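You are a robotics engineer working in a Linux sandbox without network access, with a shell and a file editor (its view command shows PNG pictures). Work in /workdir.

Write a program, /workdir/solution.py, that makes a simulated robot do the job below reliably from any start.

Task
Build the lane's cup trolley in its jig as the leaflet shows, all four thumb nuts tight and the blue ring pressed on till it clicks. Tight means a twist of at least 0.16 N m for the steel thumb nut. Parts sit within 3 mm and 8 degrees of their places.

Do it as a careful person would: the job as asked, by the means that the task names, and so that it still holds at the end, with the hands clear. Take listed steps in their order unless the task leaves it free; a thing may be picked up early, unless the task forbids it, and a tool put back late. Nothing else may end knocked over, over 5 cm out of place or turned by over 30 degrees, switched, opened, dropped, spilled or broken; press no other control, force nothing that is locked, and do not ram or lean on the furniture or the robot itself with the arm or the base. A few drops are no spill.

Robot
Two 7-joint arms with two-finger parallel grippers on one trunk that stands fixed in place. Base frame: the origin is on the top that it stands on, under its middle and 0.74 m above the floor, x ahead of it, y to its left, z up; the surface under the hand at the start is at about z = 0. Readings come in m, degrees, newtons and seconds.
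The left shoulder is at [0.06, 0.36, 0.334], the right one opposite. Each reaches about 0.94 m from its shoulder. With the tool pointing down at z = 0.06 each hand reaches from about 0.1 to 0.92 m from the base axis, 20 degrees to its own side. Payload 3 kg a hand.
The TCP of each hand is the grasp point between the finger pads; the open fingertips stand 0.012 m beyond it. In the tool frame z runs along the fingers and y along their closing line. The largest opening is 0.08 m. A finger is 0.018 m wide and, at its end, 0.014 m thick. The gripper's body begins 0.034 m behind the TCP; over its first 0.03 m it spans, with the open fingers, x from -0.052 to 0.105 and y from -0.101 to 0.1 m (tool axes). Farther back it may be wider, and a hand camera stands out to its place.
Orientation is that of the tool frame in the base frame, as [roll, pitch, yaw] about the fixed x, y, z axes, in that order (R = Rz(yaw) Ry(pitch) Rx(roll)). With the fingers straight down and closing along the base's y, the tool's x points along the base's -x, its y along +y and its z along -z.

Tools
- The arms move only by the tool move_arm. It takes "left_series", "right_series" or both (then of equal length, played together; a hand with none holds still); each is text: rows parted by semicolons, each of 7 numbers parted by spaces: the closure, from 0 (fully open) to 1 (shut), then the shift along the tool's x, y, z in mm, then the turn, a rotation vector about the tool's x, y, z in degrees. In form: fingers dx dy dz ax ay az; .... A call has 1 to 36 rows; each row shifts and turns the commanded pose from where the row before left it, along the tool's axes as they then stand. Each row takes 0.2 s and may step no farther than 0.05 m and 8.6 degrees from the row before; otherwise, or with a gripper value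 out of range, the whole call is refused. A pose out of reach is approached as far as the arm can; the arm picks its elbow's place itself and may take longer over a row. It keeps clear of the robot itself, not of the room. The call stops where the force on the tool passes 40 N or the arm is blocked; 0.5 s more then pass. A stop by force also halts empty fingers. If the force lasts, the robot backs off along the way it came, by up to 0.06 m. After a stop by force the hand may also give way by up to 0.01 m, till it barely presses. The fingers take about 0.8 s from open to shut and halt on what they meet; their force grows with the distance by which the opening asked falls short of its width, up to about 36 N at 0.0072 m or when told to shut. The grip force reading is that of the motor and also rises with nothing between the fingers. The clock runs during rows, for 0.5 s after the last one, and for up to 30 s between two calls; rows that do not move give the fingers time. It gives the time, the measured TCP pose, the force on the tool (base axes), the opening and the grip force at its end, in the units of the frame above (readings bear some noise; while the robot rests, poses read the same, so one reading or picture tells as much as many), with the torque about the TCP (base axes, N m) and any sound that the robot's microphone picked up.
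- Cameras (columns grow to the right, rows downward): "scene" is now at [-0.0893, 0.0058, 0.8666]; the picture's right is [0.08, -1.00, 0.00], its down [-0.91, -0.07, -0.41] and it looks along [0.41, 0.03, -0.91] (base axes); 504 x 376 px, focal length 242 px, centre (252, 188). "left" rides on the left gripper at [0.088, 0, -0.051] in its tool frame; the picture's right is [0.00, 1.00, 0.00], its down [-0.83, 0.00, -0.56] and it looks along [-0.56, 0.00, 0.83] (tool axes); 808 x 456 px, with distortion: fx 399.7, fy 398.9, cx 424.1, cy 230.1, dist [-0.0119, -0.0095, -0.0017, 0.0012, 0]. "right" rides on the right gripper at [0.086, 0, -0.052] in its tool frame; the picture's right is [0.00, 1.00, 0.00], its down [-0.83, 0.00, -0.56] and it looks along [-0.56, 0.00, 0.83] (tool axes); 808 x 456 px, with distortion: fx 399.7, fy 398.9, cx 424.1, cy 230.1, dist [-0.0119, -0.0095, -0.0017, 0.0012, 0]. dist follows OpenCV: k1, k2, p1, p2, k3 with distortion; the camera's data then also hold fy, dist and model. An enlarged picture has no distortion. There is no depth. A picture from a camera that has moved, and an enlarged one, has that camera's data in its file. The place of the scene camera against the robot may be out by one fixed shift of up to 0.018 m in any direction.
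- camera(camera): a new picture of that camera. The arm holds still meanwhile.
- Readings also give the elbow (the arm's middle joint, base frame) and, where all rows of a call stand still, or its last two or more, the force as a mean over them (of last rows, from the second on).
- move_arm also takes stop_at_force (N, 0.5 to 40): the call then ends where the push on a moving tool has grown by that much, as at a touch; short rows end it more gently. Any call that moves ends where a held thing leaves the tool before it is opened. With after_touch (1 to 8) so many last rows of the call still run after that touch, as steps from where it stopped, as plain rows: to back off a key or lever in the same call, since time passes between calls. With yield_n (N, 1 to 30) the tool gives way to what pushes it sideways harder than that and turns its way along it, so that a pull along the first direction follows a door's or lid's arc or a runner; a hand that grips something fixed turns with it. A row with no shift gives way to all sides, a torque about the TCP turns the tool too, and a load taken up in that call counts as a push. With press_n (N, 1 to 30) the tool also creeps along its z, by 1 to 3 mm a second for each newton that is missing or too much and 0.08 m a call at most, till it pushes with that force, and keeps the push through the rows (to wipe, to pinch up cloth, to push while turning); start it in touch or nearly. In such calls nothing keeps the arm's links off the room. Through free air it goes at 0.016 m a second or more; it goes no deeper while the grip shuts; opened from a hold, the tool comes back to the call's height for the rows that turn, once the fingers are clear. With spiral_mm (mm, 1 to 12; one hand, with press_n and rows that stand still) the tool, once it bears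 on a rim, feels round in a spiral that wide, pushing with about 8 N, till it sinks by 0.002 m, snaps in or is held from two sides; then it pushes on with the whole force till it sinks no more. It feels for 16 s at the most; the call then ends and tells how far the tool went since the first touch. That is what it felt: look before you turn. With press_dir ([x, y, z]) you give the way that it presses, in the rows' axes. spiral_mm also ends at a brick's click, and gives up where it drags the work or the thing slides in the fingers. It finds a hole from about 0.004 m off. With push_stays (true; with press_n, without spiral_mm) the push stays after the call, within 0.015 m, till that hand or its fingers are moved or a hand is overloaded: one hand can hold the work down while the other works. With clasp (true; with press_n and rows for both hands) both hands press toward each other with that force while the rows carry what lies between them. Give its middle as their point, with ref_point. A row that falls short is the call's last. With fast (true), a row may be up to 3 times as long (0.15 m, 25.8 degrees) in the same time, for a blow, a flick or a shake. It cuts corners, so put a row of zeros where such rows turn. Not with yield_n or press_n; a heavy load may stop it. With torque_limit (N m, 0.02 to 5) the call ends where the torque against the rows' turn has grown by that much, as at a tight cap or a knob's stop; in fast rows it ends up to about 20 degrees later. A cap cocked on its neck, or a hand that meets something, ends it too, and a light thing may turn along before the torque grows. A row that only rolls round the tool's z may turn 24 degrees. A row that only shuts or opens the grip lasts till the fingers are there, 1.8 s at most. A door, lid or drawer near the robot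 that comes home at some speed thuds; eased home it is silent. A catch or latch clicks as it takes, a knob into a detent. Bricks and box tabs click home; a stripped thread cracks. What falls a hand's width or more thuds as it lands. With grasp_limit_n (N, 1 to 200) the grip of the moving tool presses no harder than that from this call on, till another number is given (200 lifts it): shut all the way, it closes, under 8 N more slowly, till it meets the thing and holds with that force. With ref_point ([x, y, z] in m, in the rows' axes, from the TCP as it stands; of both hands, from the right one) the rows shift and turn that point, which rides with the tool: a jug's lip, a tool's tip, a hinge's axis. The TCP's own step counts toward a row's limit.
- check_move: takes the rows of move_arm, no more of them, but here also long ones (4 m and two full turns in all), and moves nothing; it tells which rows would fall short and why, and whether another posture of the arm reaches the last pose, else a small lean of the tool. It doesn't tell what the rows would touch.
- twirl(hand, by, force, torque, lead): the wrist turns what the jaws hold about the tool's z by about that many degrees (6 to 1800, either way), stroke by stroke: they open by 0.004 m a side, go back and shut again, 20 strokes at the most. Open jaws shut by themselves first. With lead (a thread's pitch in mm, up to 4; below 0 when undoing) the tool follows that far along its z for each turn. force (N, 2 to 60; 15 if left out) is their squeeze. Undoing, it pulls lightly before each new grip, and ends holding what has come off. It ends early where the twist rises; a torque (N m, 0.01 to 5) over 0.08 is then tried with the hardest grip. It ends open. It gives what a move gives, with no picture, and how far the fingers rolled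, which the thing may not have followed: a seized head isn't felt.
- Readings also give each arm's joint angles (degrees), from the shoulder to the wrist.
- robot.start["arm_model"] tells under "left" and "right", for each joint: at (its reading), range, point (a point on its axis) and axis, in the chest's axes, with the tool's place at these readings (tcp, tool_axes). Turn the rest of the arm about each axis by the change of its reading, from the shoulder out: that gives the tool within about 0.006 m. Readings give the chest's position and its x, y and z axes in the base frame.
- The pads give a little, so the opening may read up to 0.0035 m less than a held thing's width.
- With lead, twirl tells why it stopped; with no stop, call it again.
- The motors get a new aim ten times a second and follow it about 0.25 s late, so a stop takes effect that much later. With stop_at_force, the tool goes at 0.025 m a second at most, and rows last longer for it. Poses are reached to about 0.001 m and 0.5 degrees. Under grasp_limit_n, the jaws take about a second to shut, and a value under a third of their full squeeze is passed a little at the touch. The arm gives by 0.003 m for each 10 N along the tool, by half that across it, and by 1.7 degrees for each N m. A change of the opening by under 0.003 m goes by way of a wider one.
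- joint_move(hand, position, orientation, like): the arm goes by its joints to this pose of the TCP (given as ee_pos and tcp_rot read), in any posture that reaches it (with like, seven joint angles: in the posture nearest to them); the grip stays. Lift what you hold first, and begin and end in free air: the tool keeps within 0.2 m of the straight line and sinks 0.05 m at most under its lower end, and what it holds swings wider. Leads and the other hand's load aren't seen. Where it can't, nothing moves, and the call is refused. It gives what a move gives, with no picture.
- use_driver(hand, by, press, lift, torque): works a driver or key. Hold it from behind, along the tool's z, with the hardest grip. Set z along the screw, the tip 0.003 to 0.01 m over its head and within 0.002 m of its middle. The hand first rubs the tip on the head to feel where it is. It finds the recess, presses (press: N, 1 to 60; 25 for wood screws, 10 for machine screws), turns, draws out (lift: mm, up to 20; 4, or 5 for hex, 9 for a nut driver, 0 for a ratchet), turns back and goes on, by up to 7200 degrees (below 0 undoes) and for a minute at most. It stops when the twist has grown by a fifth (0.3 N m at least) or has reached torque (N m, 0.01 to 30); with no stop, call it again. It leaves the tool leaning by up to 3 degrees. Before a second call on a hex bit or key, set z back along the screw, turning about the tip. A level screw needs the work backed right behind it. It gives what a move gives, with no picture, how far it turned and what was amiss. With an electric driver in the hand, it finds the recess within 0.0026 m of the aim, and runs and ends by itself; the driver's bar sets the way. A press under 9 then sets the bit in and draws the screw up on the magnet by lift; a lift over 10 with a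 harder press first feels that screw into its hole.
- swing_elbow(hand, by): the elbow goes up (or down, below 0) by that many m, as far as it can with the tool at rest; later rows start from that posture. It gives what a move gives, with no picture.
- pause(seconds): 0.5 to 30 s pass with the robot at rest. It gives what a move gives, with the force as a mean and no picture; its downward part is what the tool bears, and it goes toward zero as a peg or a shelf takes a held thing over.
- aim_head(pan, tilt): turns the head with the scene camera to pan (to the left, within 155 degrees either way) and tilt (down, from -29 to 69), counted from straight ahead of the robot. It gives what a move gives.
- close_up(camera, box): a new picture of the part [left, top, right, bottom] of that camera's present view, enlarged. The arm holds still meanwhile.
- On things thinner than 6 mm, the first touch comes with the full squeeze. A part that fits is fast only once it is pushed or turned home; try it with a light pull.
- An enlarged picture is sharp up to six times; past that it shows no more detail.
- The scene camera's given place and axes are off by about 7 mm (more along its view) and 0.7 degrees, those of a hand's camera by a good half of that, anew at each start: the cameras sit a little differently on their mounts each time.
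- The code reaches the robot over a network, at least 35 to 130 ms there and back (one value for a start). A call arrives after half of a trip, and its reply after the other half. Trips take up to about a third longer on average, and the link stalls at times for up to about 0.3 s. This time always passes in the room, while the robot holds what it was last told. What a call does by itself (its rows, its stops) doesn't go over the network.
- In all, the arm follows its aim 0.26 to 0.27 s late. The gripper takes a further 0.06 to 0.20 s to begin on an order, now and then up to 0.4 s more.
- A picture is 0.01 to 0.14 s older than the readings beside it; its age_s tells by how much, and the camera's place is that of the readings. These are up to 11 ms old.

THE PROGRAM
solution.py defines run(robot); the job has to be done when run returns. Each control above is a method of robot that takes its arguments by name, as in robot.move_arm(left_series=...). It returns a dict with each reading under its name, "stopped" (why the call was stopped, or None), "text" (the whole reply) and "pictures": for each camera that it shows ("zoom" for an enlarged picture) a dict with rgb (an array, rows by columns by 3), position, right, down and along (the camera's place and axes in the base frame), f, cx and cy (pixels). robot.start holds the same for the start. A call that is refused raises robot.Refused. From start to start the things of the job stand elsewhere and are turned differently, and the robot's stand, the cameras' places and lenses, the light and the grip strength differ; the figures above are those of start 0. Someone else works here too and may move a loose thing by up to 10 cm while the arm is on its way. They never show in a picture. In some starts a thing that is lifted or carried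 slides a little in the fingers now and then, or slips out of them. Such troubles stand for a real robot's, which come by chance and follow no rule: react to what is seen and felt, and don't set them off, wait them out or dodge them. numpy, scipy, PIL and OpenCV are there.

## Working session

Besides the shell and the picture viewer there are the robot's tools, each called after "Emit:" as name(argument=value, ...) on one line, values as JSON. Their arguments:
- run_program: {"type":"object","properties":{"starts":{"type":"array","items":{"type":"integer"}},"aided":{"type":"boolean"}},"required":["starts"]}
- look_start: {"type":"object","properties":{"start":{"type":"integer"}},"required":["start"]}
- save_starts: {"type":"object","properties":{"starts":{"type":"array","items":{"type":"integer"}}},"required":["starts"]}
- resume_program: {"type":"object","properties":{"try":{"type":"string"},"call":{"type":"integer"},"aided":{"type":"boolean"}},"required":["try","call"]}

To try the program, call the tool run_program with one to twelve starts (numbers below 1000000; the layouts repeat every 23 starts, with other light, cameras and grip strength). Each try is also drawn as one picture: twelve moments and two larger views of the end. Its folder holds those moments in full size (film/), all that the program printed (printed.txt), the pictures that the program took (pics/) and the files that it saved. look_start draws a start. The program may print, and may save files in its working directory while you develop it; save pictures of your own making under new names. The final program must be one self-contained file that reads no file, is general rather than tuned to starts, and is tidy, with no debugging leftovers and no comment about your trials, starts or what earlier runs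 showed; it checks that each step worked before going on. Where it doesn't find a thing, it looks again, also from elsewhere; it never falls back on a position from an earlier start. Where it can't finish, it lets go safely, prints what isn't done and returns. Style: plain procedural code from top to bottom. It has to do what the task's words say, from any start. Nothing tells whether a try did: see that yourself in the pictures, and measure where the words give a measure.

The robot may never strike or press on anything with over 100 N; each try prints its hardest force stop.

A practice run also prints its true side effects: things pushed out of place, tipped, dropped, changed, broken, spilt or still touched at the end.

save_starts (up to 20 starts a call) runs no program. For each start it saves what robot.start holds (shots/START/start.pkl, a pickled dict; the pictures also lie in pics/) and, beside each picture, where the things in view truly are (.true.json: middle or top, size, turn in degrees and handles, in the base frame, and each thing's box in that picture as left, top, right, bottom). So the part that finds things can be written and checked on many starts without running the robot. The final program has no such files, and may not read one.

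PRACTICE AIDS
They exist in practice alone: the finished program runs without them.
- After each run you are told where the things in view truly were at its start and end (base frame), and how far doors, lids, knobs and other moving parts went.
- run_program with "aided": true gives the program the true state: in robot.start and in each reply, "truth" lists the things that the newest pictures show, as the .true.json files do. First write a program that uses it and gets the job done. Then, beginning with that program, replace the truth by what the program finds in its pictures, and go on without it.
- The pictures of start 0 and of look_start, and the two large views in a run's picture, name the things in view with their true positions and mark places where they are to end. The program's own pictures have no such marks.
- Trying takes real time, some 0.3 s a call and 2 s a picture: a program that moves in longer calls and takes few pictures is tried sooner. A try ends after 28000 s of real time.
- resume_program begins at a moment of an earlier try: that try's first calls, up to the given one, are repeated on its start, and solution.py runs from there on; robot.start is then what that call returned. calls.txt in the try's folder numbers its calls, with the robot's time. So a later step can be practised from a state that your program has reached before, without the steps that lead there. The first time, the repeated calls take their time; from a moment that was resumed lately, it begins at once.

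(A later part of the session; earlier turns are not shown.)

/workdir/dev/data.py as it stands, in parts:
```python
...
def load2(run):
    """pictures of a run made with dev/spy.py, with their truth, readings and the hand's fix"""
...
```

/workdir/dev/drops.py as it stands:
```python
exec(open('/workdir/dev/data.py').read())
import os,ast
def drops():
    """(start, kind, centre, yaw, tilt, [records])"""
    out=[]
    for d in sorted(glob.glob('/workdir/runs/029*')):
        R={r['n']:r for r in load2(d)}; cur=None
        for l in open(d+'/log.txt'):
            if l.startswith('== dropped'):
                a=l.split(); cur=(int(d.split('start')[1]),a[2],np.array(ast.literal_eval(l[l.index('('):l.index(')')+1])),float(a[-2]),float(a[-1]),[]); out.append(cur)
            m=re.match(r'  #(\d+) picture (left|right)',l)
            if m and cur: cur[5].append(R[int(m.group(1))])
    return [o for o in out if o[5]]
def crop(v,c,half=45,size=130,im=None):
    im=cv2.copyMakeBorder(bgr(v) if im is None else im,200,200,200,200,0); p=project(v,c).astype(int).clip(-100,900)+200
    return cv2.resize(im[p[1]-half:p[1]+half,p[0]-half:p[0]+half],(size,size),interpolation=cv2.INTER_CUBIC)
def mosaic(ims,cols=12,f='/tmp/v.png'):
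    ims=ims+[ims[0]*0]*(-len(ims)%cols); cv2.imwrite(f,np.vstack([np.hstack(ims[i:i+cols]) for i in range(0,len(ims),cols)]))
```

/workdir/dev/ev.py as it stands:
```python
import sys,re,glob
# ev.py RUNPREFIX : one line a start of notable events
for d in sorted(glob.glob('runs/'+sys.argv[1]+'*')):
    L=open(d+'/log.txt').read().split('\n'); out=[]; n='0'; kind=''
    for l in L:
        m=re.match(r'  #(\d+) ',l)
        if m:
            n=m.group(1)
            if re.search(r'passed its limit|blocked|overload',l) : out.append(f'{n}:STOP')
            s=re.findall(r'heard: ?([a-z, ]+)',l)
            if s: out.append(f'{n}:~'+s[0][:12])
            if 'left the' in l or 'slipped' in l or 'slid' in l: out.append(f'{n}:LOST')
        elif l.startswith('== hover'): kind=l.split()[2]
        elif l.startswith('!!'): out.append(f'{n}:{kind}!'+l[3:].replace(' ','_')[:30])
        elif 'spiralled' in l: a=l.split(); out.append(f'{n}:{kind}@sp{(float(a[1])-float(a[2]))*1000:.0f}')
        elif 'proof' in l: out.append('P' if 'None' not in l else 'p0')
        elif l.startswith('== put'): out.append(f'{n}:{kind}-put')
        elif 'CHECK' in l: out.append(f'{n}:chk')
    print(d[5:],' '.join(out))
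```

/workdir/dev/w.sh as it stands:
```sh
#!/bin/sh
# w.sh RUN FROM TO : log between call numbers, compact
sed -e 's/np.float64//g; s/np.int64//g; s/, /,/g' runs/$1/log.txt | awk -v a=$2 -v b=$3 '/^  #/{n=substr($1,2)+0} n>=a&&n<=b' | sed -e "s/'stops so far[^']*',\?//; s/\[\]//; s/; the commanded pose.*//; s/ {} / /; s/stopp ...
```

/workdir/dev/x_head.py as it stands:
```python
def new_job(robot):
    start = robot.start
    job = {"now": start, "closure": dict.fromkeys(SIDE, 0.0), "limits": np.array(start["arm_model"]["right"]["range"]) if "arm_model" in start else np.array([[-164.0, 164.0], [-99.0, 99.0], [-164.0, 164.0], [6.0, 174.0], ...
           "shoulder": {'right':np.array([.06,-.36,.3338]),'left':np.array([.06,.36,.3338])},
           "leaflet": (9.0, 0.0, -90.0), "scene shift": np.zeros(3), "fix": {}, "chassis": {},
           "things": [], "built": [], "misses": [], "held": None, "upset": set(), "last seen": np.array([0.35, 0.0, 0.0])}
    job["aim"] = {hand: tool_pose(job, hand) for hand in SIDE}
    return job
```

Emit:
run_program(starts=[24,25,26,27,29,30,31,32,33,34,35,36], aided=true)

```text
start 24: the program ran to its end; ended at 2268 s after 1675 calls; force stops 0; side effects: none; picture: runs/032_start24/film.png
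truly, at the start (base frame, m): guide wheel middle [0.413, 0.028, 0.007], turned 53.0 degrees; guide wheel middle [0.349, 0.102, 0.007], turned -78.0 degrees; guide wheel middle [0.2, 0.044, 0.007], turned -72.0 degrees; guide wheel middle [0.115, 0.021, 0.007], turned -73.0 degrees; belt clamp middle [0.162, 0.096, 0.008], turned -52.0 degrees; trolley deck middle [0.522, -0.267, 0.014], turned -54.0 degrees; steel thumb nut middle [0.654, -0.205, 0.007], turned -5.0 degrees; steel thumb nut middle [0.221, -0.052, 0.007], turned 114.0 degrees; steel thumb nut middle [0.47, -0.047, 0.007], turned 64.0 degrees; steel thumb nut middle [0.654, -0.336, 0.007], turned 1.0 degrees; cup ring middle [0.308, -0.274, 0.011], turned -87.0 degrees; leaflet middle [0.61, 0.045, 0.133], turned -46.0 degrees; trolley chassis middle [0.368, -0.127, 0.034], turned -45.0 degrees
truly, at the end (base frame, m): brass bush middle [0.428, -0.147, 0.029], turned 37.0 degrees; guide wheel middle [0.349, -0.067, 0.029], turned 69.0 degrees; guide wheel middle [0.308, -0.109, 0.029], turned -117.0 degrees; guide wheel middle [0.386, -0.186, 0.029], turned -133.0 degrees; trolley deck middle [0.373, -0.135, 0.067], turned -45.0 degrees; steel thumb nut middle [0.654, -0.205, 0.007], turned -5.0 degrees; steel thumb nut middle [0.221, -0.052, 0.007], turned 114.0 degrees; steel thumb nut middle [0.47, -0.047, 0.007], turned 64.0 degrees; steel thumb nut middle [0.654, -0.336, 0.007], turned 1.0 degrees; cup ring middle [0.308, -0.274, 0.011], turned -87.0 degrees
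Stopped: the deck can't be picked up
Not done: deck, nut, nut, nut, nut, ring

start 25: the program ran to its end; ended at 1628 s after 883 calls; force stops 0; side effects: none; picture: runs/032_start25/film.png
truly, at the start (base frame, m): brass bush middle [0.554, 0.263, 0.013], turned -8.0 degrees; guide wheel middle [0.497, 0.206, 0.007], turned 178.0 degrees; guide wheel middle [0.381, 0.337, 0.007], turned -175.0 degrees; guide wheel middle [0.443, 0.019, 0.007], turned -160.0 degrees; brass bush middle [0.456, 0.263, 0.013], turned 10.0 degrees; guide wheel middle [0.312, 0.258, 0.007], turned 17.0 degrees; belt clamp middle [0.715, 0.198, 0.008], turned -79.0 degrees; sensor tag middle [0.625, 0.212, 0.01], turned 165.0 degrees; trolley deck middle [0.216, -0.019, 0.013], turned -146.0 degrees; steel thumb nut middle [0.398, 0.053, 0.007], turned -121.0 degrees; cup ring middle [0.086, -0.125, 0.011], turned 62.0 degrees; leaflet middle [0.558, -0.085, 0.133], turned -137.0 degrees; trolley chassis middle [0.368, 0.127, 0.034], turned -135.0 degrees
truly, at the end (base frame, m): brass bush middle [0.348, 0.068, 0.029], turned -53.0 degrees; guide wheel middle [0.307, 0.108, 0.029], turned 134.0 degrees; guide wheel middle [0.348, 0.068, 0.029], turned 127.0 degrees; guide wheel middle [0.387, 0.187, 0.029], turned -160.0 degrees; brass bush middle [0.427, 0.147, 0.029], turned -4.0 degrees; guide wheel middle [0.428, 0.147, 0.029], turned -58.0 degrees; belt clamp middle [0.375, 0.12, 0.024], turned -135.0 degrees; sensor tag middle [0.351, 0.144, 0.026], turned 76.0 degrees; trolley deck middle [0.367, 0.127, 0.049], turned -135.0 degrees; steel thumb nut middle [0.387, 0.188, 0.054], turned 18.0 degrees; steel thumb nut middle [0.348, 0.068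, 0.054], turned -141.0 degrees; steel thumb nut middle [0.428, 0.147, 0.054], turned 139.0 degrees; steel thumb nut middle [0.307, 0.109, 0.054], turned 38.0 degrees; cup ring middle [0.367, 0.128, 0.059], turned 133.0 degrees
The trolley is built.

start 26: the program ran to its end; ended at 1186 s after 769 calls; force stops 0; side effects: none; picture: runs/032_start26/film.png
truly, at the start (base frame, m): brass bush middle [0.426, 0.25, 0.013], turned 74.0 degrees; guide wheel middle [0.518, 0.25, 0.007], turned -95.0 degrees; brass bush middle [0.315, 0.24, 0.013], turned 12.0 degrees; guide wheel middle [0.417, 0.341, 0.007], turned -124.0 degrees; guide wheel middle [0.47, 0.01, 0.007], turned 135.0 degrees; brass bush middle [0.45, 0.307, 0.013], turned -82.0 degrees; guide wheel middle [0.492, 0.082, 0.007], turned -46.0 degrees; belt clamp middle [0.619, 0.393, 0.008], turned -45.0 degrees; sensor tag middle [0.647, 0.177, 0.01], turned -37.0 degrees; trolley deck middle [0.313, -0.049, 0.017], turned -81.0 degrees; steel thumb nut middle [0.31, 0.179, 0.007], turned -109.0 degrees; steel thumb nut middle [0.22, 0.133, 0.007], turned 20.0 degrees; steel thumb nut middle [0.2, 0.073, 0.007], turned -54.0 degrees; steel thumb nut middle [0.271, 0.263, 0.007], turned 80.0 degrees; cup ring middle [0.139, -0.007, 0.011], turned -136.0 degrees; leaflet middle [0.579, -0.083, 0.133], turned -135.0 degrees
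truly, at the end (base frame, m): brass bush middle [0.429, 0.146, 0.029], turned 53.0 degrees; guide wheel middle [0.429, 0.146, 0.029], turned -111.0 degrees; brass bush middle [0.349, 0.066, 0.029], turned -3.0 degrees; guide wheel middle [0.349, 0.066, 0.029], turned 176.0 degrees; brass bush middle [0.36, 0.169, 0.023], turned 171.0 degrees; guide wheel middle [0.387, 0.188, 0.023], turned 45.0 degrees; brass bush middle [0.308, 0.108, 0.029], turned -110.0 degrees; guide wheel middle [0.377, 0.155, 0.023], turned 122.0 degrees; belt clamp middle [0.375, 0.12, 0.024], turned -137.0 degrees; sensor tag middle [0.351, 0.143, 0.026], turned -22.0 degrees; trolley deck middle [0.313, -0.049, 0.017], turned -81.0 degrees; steel thumb nut middle [0.31, 0.179, 0.007], turned -109.0 degrees; steel thumb nut middle [0.22, 0.133, 0.007], turned 20.0 degrees; steel thumb nut middle [0.2, 0.073, 0.007], turned -54.0 degrees; steel thumb nut middle [0.271, 0.263, 0.007], turned 80.0 degrees; cup ring middle [0.139, -0.007, 0.011], turned -136.0 degrees
Stopped: the wheel can't be picked up
Not done: wheel, deck, nut, nut, nut, nut, ring

start 27: the program ran to its end; ended at 1455 s after 816 calls; force stops 0; side effects: none; picture: runs/032_start27/film.png
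truly, at the start (base frame, m): guide wheel middle [0.519, 0.255, 0.007], turned 96.0 degrees; brass bush middle [0.458, 0.073, 0.013], turned 61.0 degrees; guide wheel middle [0.275, 0.397, 0.007], turned -4.0 degrees; brass bush middle [0.491, 0.046, 0.013], turned -148.0 degrees; guide wheel middle [0.578, 0.463, 0.007], turned -37.0 degrees; brass bush middle [0.425, 0.018, 0.013], turned -45.0 degrees; guide wheel middle [0.523, 0.111, 0.007], turned 85.0 degrees; belt clamp middle [0.56, 0.204, 0.008], turned -85.0 degrees; sensor tag middle [0.658, 0.251, 0.01], turned -89.0 degrees; trolley deck middle [0.178, 0.23, 0.008], turned -79.0 degrees; steel thumb nut middle [0.493, 0.162, 0.007], turned 148.0 degrees; cup ring middle [0.15, 0.042, 0.011], turned 176.0 degrees; leaflet middle [0.572, -0.077, 0.133], turned -135.0 degrees; trolley chassis middle [0.368, 0.127, 0.034], turned -135.0 degrees
truly, at the end (base frame, m): guide wheel middle [0.348, 0.068, 0.029], turned 163.0 degrees; brass bush middle [0.308, 0.108, 0.029], turned 51.0 degrees; brass bush middle [0.387, 0.187, 0.029], turned -128.0 degrees; guide wheel middle [0.308, 0.108, 0.029], turned -81.0 degrees; guide wheel middle [0.427, 0.146, 0.029], turned 127.0 degrees; belt clamp middle [0.375, 0.12, 0.024], turned -135.0 degrees; sensor tag middle [0.351, 0.145, 0.026], turned -72.0 degrees; trolley deck middle [0.368, 0.127, 0.049], turned -135.0 degrees; steel thumb nut middle [0.387, 0.187, 0.054], turned 60.0 degrees; steel thumb nut middle [0.308, 0.109, 0.054], turned -59.0 degrees; steel thumb nut middle [0.428, 0.146, 0.054], turned 14.0 degrees; steel thumb nut middle [0.348, 0.067, 0.054], turned 88.0 degrees; cup ring middle [0.368, 0.127, 0.058], turned -14.0 degrees
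The trolley is built.

start 29: the program ran to its end; ended at 1588 s after 1081 calls; force stops 0; side effects: none; picture: runs/032_start29/film.png
truly, at the start (base frame, m): guide wheel middle [0.477, 0.031, 0.007], turned -138.0 degrees; brass bush middle [0.632, 0.47, 0.013], turned 137.0 degrees; guide wheel middle [0.406, 0.334, 0.007], turned 120.0 degrees; brass bush middle [0.586, 0.266, 0.013], turned 97.0 degrees; guide wheel middle [0.43, 0.067, 0.007], turned -103.0 degrees; guide wheel middle [0.687, 0.21, 0.007], turned -10.0 degrees; belt clamp middle [0.516, 0.077, 0.008], turned 21.0 degrees; trolley deck middle [0.317, -0.091, 0.018], turned 57.0 degrees; cup ring middle [0.175, 0.016, 0.011], turned 131.0 degrees; leaflet middle [0.565, -0.086, 0.133], turned -134.0 degrees; trolley chassis middle [0.368, 0.127, 0.034], turned -135.0 degrees
truly, at the end (base frame, m): brass bush middle [0.429, 0.146, 0.029], turned -113.0 degrees; guide wheel middle [0.477, 0.031, 0.007], turned -138.0 degrees; brass bush middle [0.387, 0.187, 0.029], turned 97.0 degrees; guide wheel middle [0.406, 0.334, 0.007], turned 120.0 degrees; brass bush middle [0.349, 0.066, 0.029], turned 68.0 degrees; guide wheel middle [0.43, 0.067, 0.007], turned -103.0 degrees; brass bush middle [0.445, 0.09, 0.013], turned 62.0 degrees; guide wheel middle [0.687, 0.21, 0.007], turned -10.0 degrees; belt clamp middle [0.375, 0.12, 0.024], turned -135.0 degrees; sensor tag middle [0.351, 0.144, 0.026], turned -104.0 degrees; trolley deck middle [0.317, -0.091, 0.018], turned 57.0 degrees; steel thumb nut middle [0.127, -0.154, 0.007], turned -165.0 degrees; steel thumb nut middle [0.436, -0.007, 0.007], turned -138.0 degrees; steel thumb nut middle [0.171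, 0.149, 0.007], turned -32.0 degrees; steel thumb nut middle [0.217, 0.095, 0.007], turned 156.0 degrees; cup ring middle [0.175, 0.016, 0.011], turned 131.0 degrees
Stopped: the bush can't be picked up
Not done: bush, wheel, wheel, wheel, wheel, deck, nut, nut, nut, nut, ring

start 30: the program ran to its end; ended at 2492 s after 1505 calls; force stops 5, the hardest at 59 N; side effects: none; picture: runs/032_start30/film.png
truly, at the start (base frame, m): guide wheel middle [0.504, 0.149, 0.007], turned -120.0 degrees; guide wheel middle [0.345, 0.304, 0.007], turned -165.0 degrees; guide wheel middle [0.561, 0.209, 0.007], turned -180.0 degrees; brass bush middle [0.486, 0.368, 0.013], turned -49.0 degrees; guide wheel middle [0.629, 0.296, 0.007], turned -13.0 degrees; belt clamp middle [0.439, 0.284, 0.008], turned -102.0 degrees; trolley deck middle [0.251, -0.028, 0.016], turned -156.0 degrees; cup ring middle [0.108, -0.079, 0.011], turned -135.0 degrees; leaflet middle [0.572, -0.077, 0.133], turned -135.0 degrees; trolley chassis middle [0.368, 0.127, 0.034], turned -135.0 degrees
truly, at the end (base frame, m): brass bush middle [0.307, 0.109, 0.029], turned 125.0 degrees; guide wheel middle [0.347, 0.068, 0.029], turned -167.0 degrees; guide wheel middle [0.426, 0.147, 0.029], turned 164.0 degrees; guide wheel middle [0.385, 0.188, 0.029], turned 179.0 degrees; brass bush middle [0.348, 0.067, 0.029], turned -64.0 degrees; guide wheel middle [0.307, 0.109, 0.029], turned -60.0 degrees; belt clamp middle [0.374, 0.12, 0.024], turned -135.0 degrees; trolley deck middle [0.367, 0.128, 0.049], turned -135.0 degrees; steel thumb nut middle [0.386, 0.187, 0.054], turned 137.0 degrees; steel thumb nut middle [0.427, 0.146, 0.054], turned 169.0 degrees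; steel thumb nut middle [0.359, 0.086, 0.058], turned -11.0 degrees; steel thumb nut middle [0.348, 0.067, 0.054], turned -100.0 degrees; cup ring middle [0.108, -0.079, 0.011], turned -135.0 degrees
Stopped: the nut can't be picked up
Not done: nut, ring

start 31: the program ran to its end; ended at 1605 s after 1164 calls; force stops 0; side effects: none; picture: runs/032_start31/film.png
truly, at the start (base frame, m): guide wheel middle [0.45, 0.264, 0.007], turned 48.0 degrees; guide wheel middle [0.569, 0.286, 0.007], turned -138.0 degrees; brass bush middle [0.5, 0.25, 0.013], turned 130.0 degrees; guide wheel middle [0.5, 0.085, 0.007], turned 83.0 degrees; brass bush middle [0.53, 0.213, 0.013], turned -160.0 degrees; guide wheel middle [0.329, 0.275, 0.007], turned 13.0 degrees; belt clamp middle [0.585, 0.399, 0.008], turned 47.0 degrees; sensor tag middle [0.647, 0.203, 0.01], turned -40.0 degrees; trolley deck middle [0.185, -0.072, 0.014], turned -15.0 degrees; steel thumb nut middle [0.445, 0.002, 0.007], turned -64.0 degrees; cup ring middle [0.186, 0.123, 0.011], turned 71.0 degrees; leaflet middle [0.598, -0.038, 0.133], turned -136.0 degrees; trolley chassis middle [0.368, 0.127, 0.034], turned -135.0 degrees
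truly, at the end (base frame, m): brass bush middle [0.308, 0.108, 0.029], turned -40.0 degrees; guide wheel middle [0.348, 0.066, 0.029], turned 33.0 degrees; guide wheel middle [0.307, 0.107, 0.029], turned -168.0 degrees; brass bush middle [0.349, 0.067, 0.029], turned 114.0 degrees; guide wheel middle [0.429, 0.145, 0.029], turned 125.0 degrees; brass bush middle [0.428, 0.146, 0.029], turned -159.0 degrees; guide wheel middle [0.387, 0.188, 0.029], turned 42.0 degrees; belt clamp middle [0.375, 0.12, 0.024], turned 44.0 degrees; sensor tag middle [0.351, 0.145, 0.026], turned -56.0 degrees; trolley deck middle [0.394, 0.139, 0.058], turned 59.0 degrees; steel thumb nut middle [0.247, 0.173, 0.007], turned 84.0 degrees; steel thumb nut middle [0.445, 0.002, 0.007], turned -64.0 degrees; steel thumb nut middle [0.128, 0.179, 0.007], turned 80.0 degrees; steel thumb nut middle [0.049, 0.164, 0.007], turned -73.0 degrees; cup ring middle [0.186, 0.123, 0.011], turned 71.0 degrees
Stopped: the deck can't be picked up
Not done: deck, nut, nut, nut, nut, ring

start 32: the program ran to its end; ended at 940 s after 528 calls; force stops 0; side effects: none; picture: runs/032_start32/film.png
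truly, at the start (base frame, m): brass bush middle [0.602, 0.252, 0.013], turned -25.0 degrees; guide wheel middle [0.522, 0.08, 0.007], turned -29.0 degrees; guide wheel middle [0.567, 0.203, 0.007], turned -62.0 degrees; brass bush middle [0.465, 0.252, 0.013], turned -88.0 degrees; guide wheel middle [0.664, 0.403, 0.007], turned -158.0 degrees; brass bush middle [0.554, 0.336, 0.013], turned -62.0 degrees; guide wheel middle [0.552, 0.405, 0.007], turned -2.0 degrees; belt clamp middle [0.319, 0.387, 0.008], turned -118.0 degrees; trolley deck middle [0.256, -0.074, 0.018], turned -134.0 degrees; steel thumb nut middle [0.493, 0.037, 0.007], turned -30.0 degrees; steel thumb nut middle [0.182, 0.001, 0.007], turned -19.0 degrees; steel thumb nut middle [0.148, -0.054, 0.007], turned 152.0 degrees; cup ring middle [0.161, 0.152, 0.011], turned -48.0 degrees; leaflet middle [0.58, -0.073, 0.133], turned -137.0 degrees; trolley chassis middle [0.368, 0.127, 0.034], turned -135.0 degrees
truly, at the end (base frame, m): brass bush middle [0.348, 0.068, 0.029], turned -54.0 degrees; guide wheel middle [0.348, 0.068, 0.029], turned -74.0 degrees; guide wheel middle [0.427, 0.147, 0.029], turned -1.0 degrees; brass bush middle [0.427, 0.147, 0.029], turned -103.0 degrees; guide wheel middle [0.308, 0.109, 0.029], turned 145.0 degrees; brass bush middle [0.387, 0.188, 0.029], turned -91.0 degrees; guide wheel middle [0.386, 0.188, 0.029], turned -46.0 degrees; trolley deck middle [0.367, 0.127, 0.049], turned -135.0 degrees; steel thumb nut middle [0.307, 0.109, 0.054], turned -83.0 degrees; steel thumb nut middle [0.387, 0.188, 0.054], turned 91.0 degrees; steel thumb nut middle [0.428, 0.147, 0.054], turned 171.0 degrees; steel thumb nut middle [0.348, 0.067, 0.054],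 turned -14.0 degrees; cup ring middle [0.367, 0.127, 0.058], turned -63.0 degrees
The trolley is built.

start 33: the program ran to its end; ended at 1229 s after 666 calls; force stops 2, the hardest at 40 N; side effects: none; picture: runs/032_start33/film.png
truly, at the start (base frame, m): brass bush middle [0.386, 0.357, 0.013], turned 92.0 degrees; guide wheel middle [0.318, 0.342, 0.007], turned 63.0 degrees; brass bush middle [0.481, 0.375, 0.013], turned 94.0 degrees; guide wheel middle [0.601, 0.344, 0.007], turned -10.0 degrees; brass bush middle [0.528, 0.139, 0.013], turned 139.0 degrees; guide wheel middle [0.353, 0.271, 0.007], turned 179.0 degrees; brass bush middle [0.451, 0.041, 0.013], turned -33.0 degrees; guide wheel middle [0.523, 0.223, 0.007], turned 176.0 degrees; belt clamp middle [0.483, 0.318, 0.008], turned -48.0 degrees; sensor tag middle [0.495, 0.113, 0.01], turned 15.0 degrees; trolley deck middle [0.23, -0.107, 0.016], turned 45.0 degrees; steel thumb nut middle [0.303, 0.237, 0.007], turned -68.0 degrees; steel thumb nut middle [0.211, 0.027, 0.007], turned 169.0 degrees; steel thumb nut middle [0.041, 0.102, 0.007], turned -136.0 degrees; steel thumb nut middle [0.255, 0.296, 0.007], turned -64.0 degrees; cup ring middle [0.183, 0.182, 0.011], turned 26.0 degrees
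truly, at the end (base frame, m): brass bush middle [0.307, 0.108, 0.029], turned 49.0 degrees; guide wheel middle [0.428, 0.146, 0.029], turned 107.0 degrees; brass bush middle [0.387, 0.187, 0.029], turned 65.0 degrees; guide wheel middle [0.308, 0.108, 0.029], turned -44.0 degrees; brass bush middle [0.348, 0.067, 0.029], turned 110.0 degrees; guide wheel middle [0.349, 0.067, 0.029], turned 137.0 degrees; brass bush middle [0.428, 0.146, 0.029], turned -23.0 degrees; guide wheel middle [0.388, 0.187, 0.029], turned 177.0 degrees; belt clamp middle [0.375, 0.12, 0.024], turned -135.0 degrees; sensor tag middle [0.348, 0.143, 0.027], turned -24.0 degrees; trolley deck middle [0.368, 0.126, 0.049], turned 45.0 degrees; steel thumb nut middle [0.348, 0.067, 0.054], turned -97.0 degrees; steel thumb nut middle [0.428, 0.146, 0.054], turned -60.0 degrees; steel thumb nut middle [0.387, 0.187, 0.054], turned -108.0 degrees; steel thumb nut middle [0.308, 0.108, 0.054], turned 65.0 degrees; cup ring middle [0.368, 0.126, 0.058], turned -18.0 degrees
The trolley is built.

start 34: the program ran to its end; ended at 1076 s after 602 calls; force stops 0; side effects: none; picture: runs/032_start34/film.png
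truly, at the start (base frame, m): guide wheel middle [0.396, 0.015, 0.007], turned 114.0 degrees; brass bush middle [0.484, 0.104, 0.013], turned -97.0 degrees; guide wheel middle [0.383, 0.467, 0.007], turned 162.0 degrees; brass bush middle [0.477, 0.276, 0.013], turned -76.0 degrees; guide wheel middle [0.651, 0.238, 0.007], turned -92.0 degrees; brass bush middle [0.501, 0.216, 0.013], turned 152.0 degrees; guide wheel middle [0.238, 0.242, 0.007], turned 112.0 degrees; belt clamp middle [0.59, 0.181, 0.008], turned 118.0 degrees; trolley deck middle [0.27, -0.007, 0.016], turned -49.0 degrees; cup ring middle [0.143, -0.054, 0.011], turned -166.0 degrees; leaflet middle [0.565, -0.088, 0.133], turned -135.0 degrees
truly, at the end (base frame, m): guide wheel middle [0.427, 0.147, 0.029], turned 146.0 degrees; brass bush middle [0.386, 0.188, 0.029], turned -99.0 degrees; guide wheel middle [0.386, 0.188, 0.029], turned 117.0 degrees; brass bush middle [0.428, 0.146, 0.029], turned -106.0 degrees; guide wheel middle [0.307, 0.108, 0.029], turned -137.0 degrees; brass bush middle [0.348, 0.067, 0.029], turned 120.0 degrees; guide wheel middle [0.348, 0.067, 0.029], turned 143.0 degrees; belt clamp middle [0.374, 0.12, 0.024], turned 45.0 degrees; trolley deck middle [0.368, 0.127, 0.049], turned 45.0 degrees; steel thumb nut middle [0.427, 0.146, 0.054], turned 169.0 degrees; steel thumb nut middle [0.307, 0.108, 0.054], turned -96.0 degrees; steel thumb nut middle [0.348, 0.067, 0.054], turned -4.0 degrees; steel thumb nut middle [0.386, 0.187, 0.054], turned 3.0 degrees; cup ring middle [0.368, 0.127, 0.058], turned -107.0 degrees
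The trolley is built.

start 35: the program ran to its end; ended at 1355 s after 782 calls; force stops 0; side effects: none; picture: runs/032_start35/film.png
truly, at the start (base frame, m): brass bush middle [0.552, 0.448, 0.013], turned 12.0 degrees; guide wheel middle [0.46, 0.053, 0.007], turned 15.0 degrees; guide wheel middle [0.629, 0.214, 0.007], turned -4.0 degrees; guide wheel middle [0.516, 0.185, 0.007], turned -27.0 degrees; brass bush middle [0.563, 0.326, 0.013], turned -12.0 degrees; guide wheel middle [0.677, 0.252, 0.007], turned 46.0 degrees; belt clamp middle [0.533, 0.256, 0.008], turned 129.0 degrees; sensor tag middle [0.602, 0.352, 0.01], turned -48.0 degrees; trolley deck middle [0.279, -0.112, 0.018], turned -126.0 degrees; steel thumb nut middle [0.176, 0.056, 0.007], turned 34.0 degrees; steel thumb nut middle [0.515, 0.09, 0.007], turned -83.0 degrees; steel thumb nut middle [0.288, 0.155, 0.007], turned -76.0 degrees; cup ring middle [0.225, 0.014, 0.011], turned -124.0 degrees; leaflet middle [0.569, -0.071, 0.133], turned -133.0 degrees; trolley chassis middle [0.368, 0.127, 0.034], turned -135.0 degrees
truly, at the end (base frame, m): brass bush middle [0.348, 0.068, 0.029], turned -33.0 degrees; guide wheel middle [0.307, 0.109, 0.029], turned 14.0 degrees; guide wheel middle [0.387, 0.187, 0.029], turned -52.0 degrees; guide wheel middle [0.427, 0.146, 0.029], turned -11.0 degrees; brass bush middle [0.428, 0.146, 0.029], turned -27.0 degrees; guide wheel middle [0.348, 0.068, 0.029], turned 28.0 degrees; belt clamp middle [0.375, 0.12, 0.024], turned 45.0 degrees; sensor tag middle [0.351, 0.145, 0.026], turned -138.0 degrees; trolley deck middle [0.368, 0.128, 0.049], turned -136.0 degrees; steel thumb nut middle [0.348,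 0.067, 0.054], turned -51.0 degrees; steel thumb nut middle [0.428, 0.146, 0.054], turned -121.0 degrees; steel thumb nut middle [0.307, 0.109, 0.054], turned -174.0 degrees; steel thumb nut middle [0.387, 0.187, 0.054], turned -10.0 degrees; cup ring middle [0.368, 0.128, 0.058], turned -94.0 degrees
The trolley is built.

start 36: the program ran to its end; ended at 1726 s after 899 calls; force stops 0; side effects: none; picture: runs/032_start36/film.png
truly, at the start (base frame, m): guide wheel middle [0.36, 0.282, 0.007], turned 141.0 degrees; brass bush middle [0.503, 0.21, 0.013], turned -45.0 degrees; guide wheel middle [0.395, 0.333, 0.007], turned -40.0 degrees; brass bush middle [0.49, 0.272, 0.013], turned 164.0 degrees; guide wheel middle [0.695, 0.16, 0.007], turned -169.0 degrees; brass bush middle [0.666, 0.291, 0.013], turned 153.0 degrees; guide wheel middle [0.58, 0.355, 0.007], turned 53.0 degrees; belt clamp middle [0.585, 0.281, 0.008], turned -44.0 degrees; trolley deck middle [0.487, 0.053, 0.008], turned 50.0 degrees; steel thumb nut middle [0.187, 0.236, 0.007], turned 18.0 degrees; steel thumb nut middle [0.205, 0.179, 0.007], turned 62.0 degrees; steel thumb nut middle [0.262, 0.159, 0.007], turned -152.0 degrees; steel thumb nut middle [0.333, -0.198, 0.007], turned -109.0 degrees; cup ring middle [0.199, 0.054, 0.011], turned 136.0 degrees; leaflet middle [0.568, -0.091, 0.133], turned -135.0 degrees; trolley chassis middle [0.368, 0.127, 0.034], turned -135.0 degrees
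truly, at the end (base frame, m): brass bush middle [0.348, 0.067, 0.029], turned -50.0 degrees; guide wheel middle [0.348, 0.067, 0.029], turned -86.0 degrees; brass bush middle [0.387, 0.187, 0.029], turned 144.0 degrees; guide wheel middle [0.427, 0.146, 0.029], turned 115.0 degrees; brass bush middle [0.307, 0.108, 0.029], turned 108.0 degrees; guide wheel middle [0.307, 0.108, 0.029], turned 8.0 degrees; belt clamp middle [0.374, 0.12, 0.024], turned -135.0 degrees; trolley deck middle [0.367, 0.128, 0.049], turned 45.0 degrees; steel thumb nut middle [0.348, 0.067, 0.054], turned -43.0 degrees; steel thumb nut middle [0.427, 0.146, 0.054], turned 26.0 degrees; steel thumb nut middle [0.386, 0.187, 0.054], turned 54.0 degrees; steel thumb nut middle [0.307, 0.108, 0.054], turned -175.0 degrees; cup ring middle [0.367, 0.128, 0.058], turned -88.0 degrees
The trolley is built.
```

```bash
cd /workdir; python3 dev/ev.py 032 | sed 's/!miss_[a-z]*_/!m_/g; s/grip_failed_None/gf/g' | cut -c1-900
```

```text
032_start24 77:tag@sp-0 91:bush-put 111:bush!forced_bush 113:bush!dropped 174:bush@sp0 204:bush@sp0 228:bush-put 253:bush!forced_bush 254:~thud 255:bush!dropped 367:wheel@sp-0 383:deck!forced_deck 385:deck!dropped 401:deck!m_None 507:deck!m_None 613:deck!m_None 719:deck!m_None 825:deck!m_None 931:deck!m_None 1037:deck!m_None 1143:deck!m_None 1249:deck!m_None 1355:deck!m_None 1461:deck!m_None 1567:deck!m_None
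032_start25 47:clamp!forced_clamp 48:~thud 49:clamp!dropped 75:clamp!grip_failed_stopped_in_row_8_( 77:clamp!m_left 116:tag!forced_tag 118:tag!dropped 168:bush!gf 170:bush!m_right 233:bush!m_None 283:wheel!forced_wheel 285:wheel!dropped 409:nut!forced_nut 411:nut!dropped 430:nut!m_None 437:nut!m_None P 506:nut-put 530:nut-put 559:nut@sp0 P 609:nut-put 633:nut!forced_nut 635:nut!dropped 668:nut-put 698:nut@sp1 P 744:nut-put P 814:ring!forced_ring 816:ring!dropped 852:ring@sp-7
032_start26 63:tag!gf 65:tag!m_left 69:tag!m_None 99:bush!forced_bush 101:bush!dropped 135:bush@sp1 186:bush-put 240:bush-put 328:wheel!forced_wheel 330:wheel!dropped 356:wheel!grip_failed_stopped_in_row_7_( 358:wheel!m_left 372:wheel!grip_failed_stopped_in_row_8_( 374:wheel!m_left 397:wheel@sp6 397:wheel!not_in 399:wheel-put 426:wheel@sp6 426:wheel!not_in 428:wheel-put 456:wheel@sp5 456:wheel!not_in 458:wheel-put 504:wheel!grip_failed_stopped_in_row_9_( 506:wheel!m_left 629:wheel!m_None 642:wheel!grip_failed_stopped_in_row_8_( 644:wheel!m_left 651:wheel!m_None 664:wheel!grip_failed_stopped_in_row_8_( 666:wheel!m_left 673:wheel!m_None 686:wheel!grip_failed_stopped_in_row_7_( 688:wheel!m_left 695:wheel!m_None 708:wheel!grip_failed_stopped_in_row_8_( 710:wheel!m_left 717:wheel!m_None 734:wheel!grip_failed_stopped_in_row_7_( 736:wheel!m_left 743:wheel!m_None
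032_start27 56:clamp@sp0 72:tag!forced_tag 73:~thud 74:tag!dropped 121:bush!gf 123:bush!m_left 177:bush@sp0 198:bush@sp-1 234:wheel!forced_wheel 236:wheel!dropped 266:wheel-put 331:wheel@sp0 389:deck@sp0 P P 490:nut!forced_nut 492:nut!dropped 525:nut-put 549:nut-put P 623:nut-put P 692:ring!forced_ring 694:ring!dropped 727:ring-put 755:~snap
032_start29 48:clamp!forced_clamp 50:clamp!dropped 80:clamp-put 133:tag@sp-0 149:bush!forced_bush 150:~thud 151:bush!dropped 206:bush!forced_bush 208:bush!dropped 268:bush!gf 270:bush!m_left 312:bush!gf 314:bush!m_left 329:bush!grip_failed_stopped_in_row_8_( 331:bush!m_left 374:bush!m_None 427:bush!m_None 431:bush!m_None 435:bush!m_None 549:bush!m_None 553:bush!m_None 664:bush!m_None 775:bush!m_None 889:bush!m_None 1003:bush!m_None
032_start30 68:tag!forced_tag 70:tag!dropped 103:tag-put 129:tag-put 152:tag!gf 154:tag!m_left 158:tag!m_None 259:bush!forced_bush 261:bush!dropped 292:bush-put 315:bush-put 368:wheel@sp0 422:wheel!forced_wheel 424:wheel!dropped 452:LOST 452:wheel!dropped 519:nut!forced_nut 521:nut!dropped P 607:nut-put P P 729:nut!dropped 758:nut!forced_nut 760:nut!dropped 848:STOP 848:nut!gf 850:nut!m_left 863:nut!m_None 985:STOP 985:nut!gf 987:nut!m_left 996:nut!m_None 1118:STOP 1118:nut!gf 1120:nut!m_left 1136:STOP 1136:nut!gf 1138:nut!m_left 1261:STOP 1261:nut!gf 1263:nut!m_left 1279:nut!gf 1281:nut!m_left 1289:nut!m_None 1304:nut!gf 1306:nut!m_left 1430:nut!gf 1432:nut!m_left 1440:nut!m_None
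032_start31 54:clamp@sp2 54:clamp!not_in 56:clamp-put 211:wheel@sp-1 293:deck!forced_deck 295:deck!dropped 311:deck!m_None 367:deck!m_None 371:deck!m_None 483:deck!m_None 487:deck!m_None 599:deck!m_None 716:deck!m_None 833:deck!m_None 837:deck!m_None 954:deck!m_None 958:deck!m_None 1075:deck!m_None
032_start32 68:tag!gf 70:tag!m_left 74:tag!m_None 274:deck@sp0 293:nut@sp1 P P 377:nut!forced_nut 379:nut!dropped 415:nut@sp0 P P 513:~snap
032_start33 85:bush!gf 87:bush!m_left 283:nut@sp-0 P 322:nut-put P 383:nut-put P 442:nut-put 459:nut!forced_nut 461:nut!dropped 495:nut@sp3 495:nut!not_in 497:nut-put p0 p0 p0 558:STOP p0 561:STOP p0 570:nut!dropped 606:nut@sp-0 P 652:~snap
032_start34 44:clamp!gf 46:clamp!m_left 50:clamp!m_None 80:tag!forced_tag 82:tag!dropped 111:tag-put 134:tag-put P P 448:nut@sp-0 P 487:nut-put 509:nut@sp0 P 549:ring!forced_ring 551:ring!dropped 586:~snap
032_start35 50:clamp!forced_clamp 52:clamp!dropped 88:clamp@sp0 164:LOST 164:bush!dropped 191:LOST 191:bush!dropped 249:bush-put 276:~thud 276:LOST 276:bush!dropped 345:wheel!gf 347:wheel!m_left 382:wheel-put 443:deck@sp-0 P 513:nut-put P 576:nut!forced_nut 577:~thud 578:nut!dropped P 663:nut-put 687:nut-put P 758:~snap
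032_start36 53:clamp@sp-0 72:tag!forced_tag 74:tag!dropped 101:tag-put 124:tag-put 339:deck@sp0 353:nut!forced_nut 355:nut!dropped 374:nut!m_None 395:nut-put P 472:nut-put 496:nut!forced_nut 498:nut!dropped 527:nut-put P 599:nut-put 622:nut-put P 702:nut@sp0 P 742:ring!forced_ring 744:ring!dropped 773:ring-put 805:ring-put 833:ring-put 871:~snap
```

```bash
cd /workdir; sh dev/w.sh 032_start33 66 78; python3 - <<'E'
exec(open('dev/jobs.py').read())
R=load2('runs/032_start33'); last=None
for r in R:
    for t in r['T']:
        if t['kind']=='tag':
            k=(tuple(t['centre']),t['tilt'])
            if k!=last: print(r['n'],r['tag'],k)
            last=k
E
sh dev/w.sh 032_start33 459 572 | grep -v 'picture scene\|^seen' | awk 'NR<75 || /proof|stop|!!/' | cut -c1-170
```

```text
  #66 m 88.8 l [0.4967,0.113,0.1245] [-179.9,0.1,0.2] F [-1.1,-0.4,0.2] T 0.02 w 0.0126 30.6 
  #67 j 90.7 l [0.3501,0.1447,0.1252] [180.0,0.1,-29.8] F [-0.3,0.0,-0.2] T -0.05 w 0.0126 29.4  
== over tag left 7 4.4047
  #69 m 91.9 l [0.351,0.1448,0.0669] [180.0,0.1,-29.8] F [0.6,-0.5,0.5] T -0.05 w 0.0126 30.4 
  #70 m 92.9 l [0.3497,0.1458,0.0474] [180.0,0.1,-29.8] F [0.1,0.1,0.8] T -0.01 w 0.0126 30.4 
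  #71 m 93.7 l [0.3504,0.1447,0.0473] [180.0,0.1,-29.8] F [0.0,0.2,-0.6] T -0.01 w 0.0126 30.1 
  #72 m 94.5 l [0.3513,0.1457,0.0472] [180.0,0.1,-29.8] F [0.2,0.1,0.3] T 0.01 w 0.0126 29.7 
  #73 m 96.1 l [0.3511,0.1452,0.0366] [180.0,0.1,-29.8] F [0.0,-0.5,1.3] T -0.01 w 0.0126 30.6 {'stop_at_force': 6} ["stop 4 (left) F changed by as much as was asked
   lowered 0.0159 0.016
  #74 m 97.1 l [0.3511,0.1452,0.0365] [180.0,0.1,-29.8] F [-0.2,-1.0,0.2] T 0.01 w 0.0219 0.0 
  #75 m 98.7 l [0.3519,0.1449,0.1258] [180.0,0.1,-29.8] F [-0.2,0.5,0.2] T -0.01 w 0.0219 0.1 
  #77 picture left [('tag',[0.351,0.145,0.026],-15.0,0)]
   in place tag 0.853
  #78 j 105.3 l [0.529,0.1393,0.1249] [179.8,0.1,119.9] F [0.3,-1.0,-0.2] T -0.04 w 0.0219 0.1  
== hover bush [0.5289,0.1391,0.0] left 160 0.0
7  ((0.495, 0.113, 0.01), 0)
77 over tag ((0.351, 0.145, 0.026), 0)
272 hover nut ((0.351, 0.144, 0.026), 0)
436 hover nut ((0.352, 0.144, 0.026), 0)
506 hover nut ((0.327, 0.143, 0.035), 51)
578 over nut ((0.348, 0.143, 0.028), 47)
640 hover ring ((0.347, 0.143, 0.028), 47)
656 over ring ((0.348, 0.143, 0.027), 47)
  #459 m 784.0 l [0.3076,0.1068,0.1248] [-179.9,0.1,-140.6] F [0.2,-0.8,0.3] T 0.0 w 0.0217 29.9 
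!! forced nut
  #460 m 785.2 l [0.3124,0.1168,0.1256] [-179.8,0.1,-140.6] F [0.7,-0.1,-0.2] T 0.0 w 0.0287 0.0 
  #461 m 786.4 l [0.3124,0.1168,0.1255] [-179.9,0.1,-140.6] F [-0.3,-0.3,0.2] T -0.03 w 0.0 23.0 
!! dropped
  #462 m 787.6 l [0.3124,0.1168,0.1254] [-179.9,0.1,-140.6] F [0.2,-0.6,-0.3] T 0.0 w 0.0302 0.1 
REFUSED joint_move it found no way there; nothing moved
  #463 j 789.6 l [0.3493,0.1159,0.3969] [-179.2,-0.3,-179.1] F [-0.8,0.9,0.9] T -0.03 w 0.0302 0.1  
REFUSED joint_move it found no way there; nothing moved
  #464 j 791.2 l [0.2901,0.1786,0.5365] [-179.2,-0.1,161.3] F [0.5,0.2,0.6] T 0.02 w 0.0302 0.0  
  #465 j 792.6 l [0.1753,0.2706,0.6379] [179.8,0.1,142.1] F [-0.2,0.1,-0.8] T -0.02 w 0.0302 0.0  
things [('nut',[0.316,0.11,0.047],0.0),('ring',[0.185,0.184,0.0],0.6)]
  #474 j 802.7 l [0.3161,0.1099,0.1251] [180.0,-0.1,179.8] F [-0.1,0.6,0.4] T 0.04 w 0.0302 0.1  
== hover nut [0.3162,0.1102,0.047] left 0 0.0
  #477 picture left [('bush',[0.308,0.108,0.029],50.0,0),('wheel',[0.308,0.107,0.029],-40.0,0),('nut',[0.308,0.108,0.06],-38.0,0)]
   settled nut 1 0 [0.3127,0.1077,0.047] 0.5156999826431274 0.3885999917984009
  #478 j 813.5 l [0.3227,0.0791,0.204] [-180.0,-0.2,-70.6] F [-0.7,0.0,0.8] T 0.01 w 0.0302 0.1  
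  #480 picture left 
   settled nut 2 0 [0.3089,0.1081,0.052] 0.40790000557899475 0.31150001287460327
  #481 j 822.5 l [0.3089,0.1076,0.1246] [-179.9,0.1,-14.8] F [0.0,-0.3,-0.3] T -0.02 w 0.0302 0.1  
== hover nut [0.3089,0.1081,0.052] left 88 0.0
  #484 picture left [('bush',[0.308,0.108,0.029],50.0,0),('wheel',[0.308,0.107,0.029],-40.0,0),('nut',[0.308,0.108,0.06],-38.0,0)]
   settled nut 3 0 [0.3087,0.1083,0.052] 0.46959999203681946 0.36329999566078186
   grip 3.0 0.0 [0.3087,0.1083,0.0665] 0.038
  #485 m 829.6 l [0.3088,0.1076,0.1247] [-179.9,0.1,-15.0] F [0.5,-0.1,0.7] T 0.03 w 0.0383 0.1 
  #486 m 830.4 l [0.3081,0.1085,0.106] [-179.9,0.1,-15.0] F [0.9,-0.3,0.0] T 0.0 w 0.0383 0.1 
  #487 m 832.8 l [0.309,0.1082,0.0667] [-179.9,0.1,-15.0] F [-0.3,0.2,0.1] T -0.01 w 0.0383 0.0 {'stop_at_force': 8} 
  #488 m 833.8 l [0.3089,0.1081,0.0668] [-179.9,0.1,-15.0] F [-0.8,-0.7,0.2] T 0.01 w 0.0224 30.3 
   held [-0.2491,0.0122,14.7005] -0.1
  #489 m 835.0 l [0.3075,0.1082,0.1248] [-179.9,0.1,-15.0] F [0.3,-0.7,-0.5] T 0.02 w 0.0215 30.1 
  #490 j 841.3 l [0.308,0.1089,0.1246] [-179.8,0.0,-140.5] F [0.3,0.2,-0.5] T -0.01 w 0.0215 30.5  
== over nut left 0 0.0
  #492 m 842.3 l [0.3075,0.1078,0.0973] [-179.8,0.1,-140.5] F [0.8,-1.2,-0.1] T 0.01 w 0.0215 30.2 
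  #493 m 843.3 l [0.3077,0.1079,0.077] [-179.8,0.1,-140.5] F [0.0,0.1,-0.4] T 0.01 w 0.0215 30.0 
  #494 m 844.7 l [0.3079,0.108,0.0711] [-179.8,0.1,-140.5] F [-0.3,-0.6,-0.4] T 0.04 w 0.0214 30.1 {'stop_at_force': 6} ["stop 4 (left) F changed by as much as was asked
   lowered 0.0564 0.0528
  #495 m 862.0 l [0.3069,0.108,0.0703] [-179.5,0.0,-140.3] F [-0.6,-3.5,6.6] T -0.01 w 0.0214 30.0 {'press_n': 10,'spiral_mm': 4,'press_dir': [0.0017453283658983088,0.001
   spiralled 0.0556 0.0528
!! not in
  #496 m 863.2 l [0.3064,0.1095,0.123] [-180.0,0.0,-140.3] F [0.7,0.2,-0.1] T -0.01 w 0.0214 29.6 
  #497 j 873.0 l [0.5579,0.2235,0.1244] [-180.0,0.0,-89.7] F [-0.5,-0.2,-0.6] T 0.01 w 0.0214 29.9  
== put down left left (array([0.558,0.224,0.   ]),(29.64812073673059),(26.04812073673058)) -0.1 [0.0,-0.0017,1.0]
  #499 m 874.7 l [0.5584,0.2234,0.0275] [-180.0,0.0,-89.8] F [-0.7,-0.3,-0.6] T -0.03 w 0.0214 29.9 
  #500 m 876.4 l [0.5576,0.2236,0.0168] [-180.0,0.0,-89.8] F [-0.5,0.3,0.4] T 0.02 w 0.0214 30.0 {'stop_at_force': 4} ["stop 5 (left) F changed by as much as was asked
  #501 m 877.4 l [0.5576,0.2236,0.0167] [-180.0,0.0,-89.8] F [-0.1,-0.3,0.4] T 0.03 w 0.0313 0.0 
  #502 m 879.1 l [0.5577,0.224,0.1235] [-180.0,0.0,-89.8] F [-0.4,-0.3,-0.5] T -0.01 w 0.0313 0.2 
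  #503 j 882.4 l [0.5577,0.2237,0.1249] [-180.0,0.0,-89.8] F [-0.2,-0.4,-0.5] T -0.02 w 0.0313 0.0  
== hover nut [0.558,0.224,0.0] left 88 0.0
  #506 picture left [('nut',[0.557,0.227,0.007],-124.0,0)]
   settled nut 1 0 [0.5579,0.2272,0.0] 0.7631000280380249 0.6704000234603882
  #507 j 894.2 l [0.5865,0.2368,0.1571] [-179.8,0.0,19.5] F [-0.4,0.3,1.0] T 0.0 w 0.0313 0.0  
  #509 picture left 
   settled nut 2 0 [0.5583,0.2271,0.0] 0.7092999815940857 0.5286999940872192
  #510 j 903.5 l [0.5584,0.2271,0.125] [-179.8,0.0,30.1] F [0.6,0.5,0.6] T -0.02 w 0.0313 0.1  
== hover nut [0.5587,0.2272,0.0] left 112 0.0
  #513 picture left [('nut',[0.557,0.227,0.007],-124.0,0)]
   settled nut 3 0 [0.5584,0.227,0.0] 0.7020999789237976 0.5214999914169312
   grip 3.0 0.0 [0.5587,0.2271,0.0145] 0.038
  #514 m 913.2 l [0.5585,0.2272,0.1246] [-179.8,0.0,30.1] F [0.1,0.2,0.0] T -0.02 w 0.0388 0.2 
  #515 m 914.6 l [0.5592,0.2266,0.0548] [-179.8,0.0,30.1] F [0.6,-0.6,0.3] T -0.02 w 0.0388 0.0 
  #516 m 916.8 l [0.5588,0.2274,0.0138] [-179.8,0.0,30.1] F [-0.1,1.3,0.1] T -0.03 w 0.0388 0.1 {'stop_at_force': 8} 
  #517 m 918.0 l [0.5588,0.2273,0.0139] [-179.8,0.0,30.1] F [-0.5,-0.9,0.9] T -0.01 w 0.0217 30.2 
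   held [-0.1918,0.0244,13.7992] 0.0
  #518 m 919.8 l [0.5596,0.2276,0.125] [-179.8,0.0,30.1] F [0.1,0.1,-1.0] T 0.0 w 0.0217 29.4 
  #519 j 925.7 l [0.3075,0.1083,0.1249] [-179.9,-0.1,-140.5] F [-0.5,0.4,0.0] T 0.01 w 0.0216 30.0  
== over nut left 0 0.0
  #521 m 926.7 l [0.3079,0.1082,0.0973] [-179.9,-0.1,-140.5] F [-0.1,-0.1,-0.4] T 0.0 w 0.0217 30.1 
  #522 m 927.8 l [0.3075,0.1093,0.0766] [-179.9,-0.1,-140.5] F [-0.1,-0.3,-0.6] T -0.02 w 0.0217 30.6 
  #523 m 928.5 l [0.3072,0.1078,0.0764] [-179.9,-0.1,-140.5] F [-0.1,0.4,0.0] T 0.0 w 0.0216 30.4 
  #524 m 929.3 l [0.3072,0.1078,0.0764] [-179.9,-0.1,-140.5] F [-0.1,-0.1,-1.2] T 0.02 w 0.0216 29.5 
  #525 m 930.9 l [0.3081,0.1083,0.0681] [180.0,-0.1,-140.5] F [-0.2,0.4,-1.0] T -0.02 w 0.0216 30.1 {'stop_at_force': 6} ["stop 4 (left) F changed by as much as was asked
   lowered 0.0543 0.0528
  #526 m 932.1 l [0.3081,0.1082,0.068] [-179.9,-0.1,-140.5] F [0.5,0.1,0.2] T 0.01 w 0.031 0.2 
  #527 m 932.9 l [0.3082,0.1082,0.0681] [-179.9,-0.1,-140.5] F [-0.1,-0.4,0.3] T 0.01 w 0.031 0.1 
  #530 m 936.4 l [0.3053,0.1115,0.0677] [179.8,-0.7,139.8] F [-8.6,0.5,5.8] T 1.3 w 0.0217 8.4 {'torque_limit': 0.07} ['stop 6 (left) torque grew by the amount asked
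   proof None
  #538 m 957.2 l [0.309,0.1073,0.0674] [-179.8,0.6,152.1] F [-1.0,-0.6,1.8] T -0.05 w 0.0217 12.3 {'torque_limit': 0.07} ['stop 6 (left) torque grew by the amount asked
   proof None
  #546 m 977.9 l [0.3112,0.1045,0.0668] [-179.9,0.6,137.3] F [1.7,-1.0,-0.2] T -0.01 w 0.0224 14.9 {'torque_limit': 0.07} ['stop 5 (left) torque grew by the amount asked
   proof None
  #554 m 998.3 l [0.3119,0.1031,0.0665] [-179.9,0.4,148.6] F [-1.3,-0.1,0.9] T -0.03 w 0.0221 11.8 {'torque_limit': 0.07} ['stop 6 (left) torque grew by the amount asked
  #558 m 1007.0 l [0.3118,0.1023,0.0662] [-179.5,-0.2,-167.0] F [-0.2,0.0,0.6] T 0.01 w 0.0313 0.0 ['stop 5 (left) F passed its limit at 40 N 
   proof None
  #561 m 1016.7 l [0.3113,0.1016,0.0663] [-179.4,0.2,160.3] F [0.0,-0.2,1.0] T 0.0 w 0.0313 0.1 ['stop 4 (left) F passed its limit at 40 N 
  #562 m 1019.2 l [0.3088,0.1002,0.0647] [179.4,0.1,10.0] F [-0.1,-0.8,-0.5] T -0.01 w 0.0217 12.9 {'torque_limit': 0.07} ['stop 9 (left) torque grew by the amount asked
   proof None
!! dropped
```

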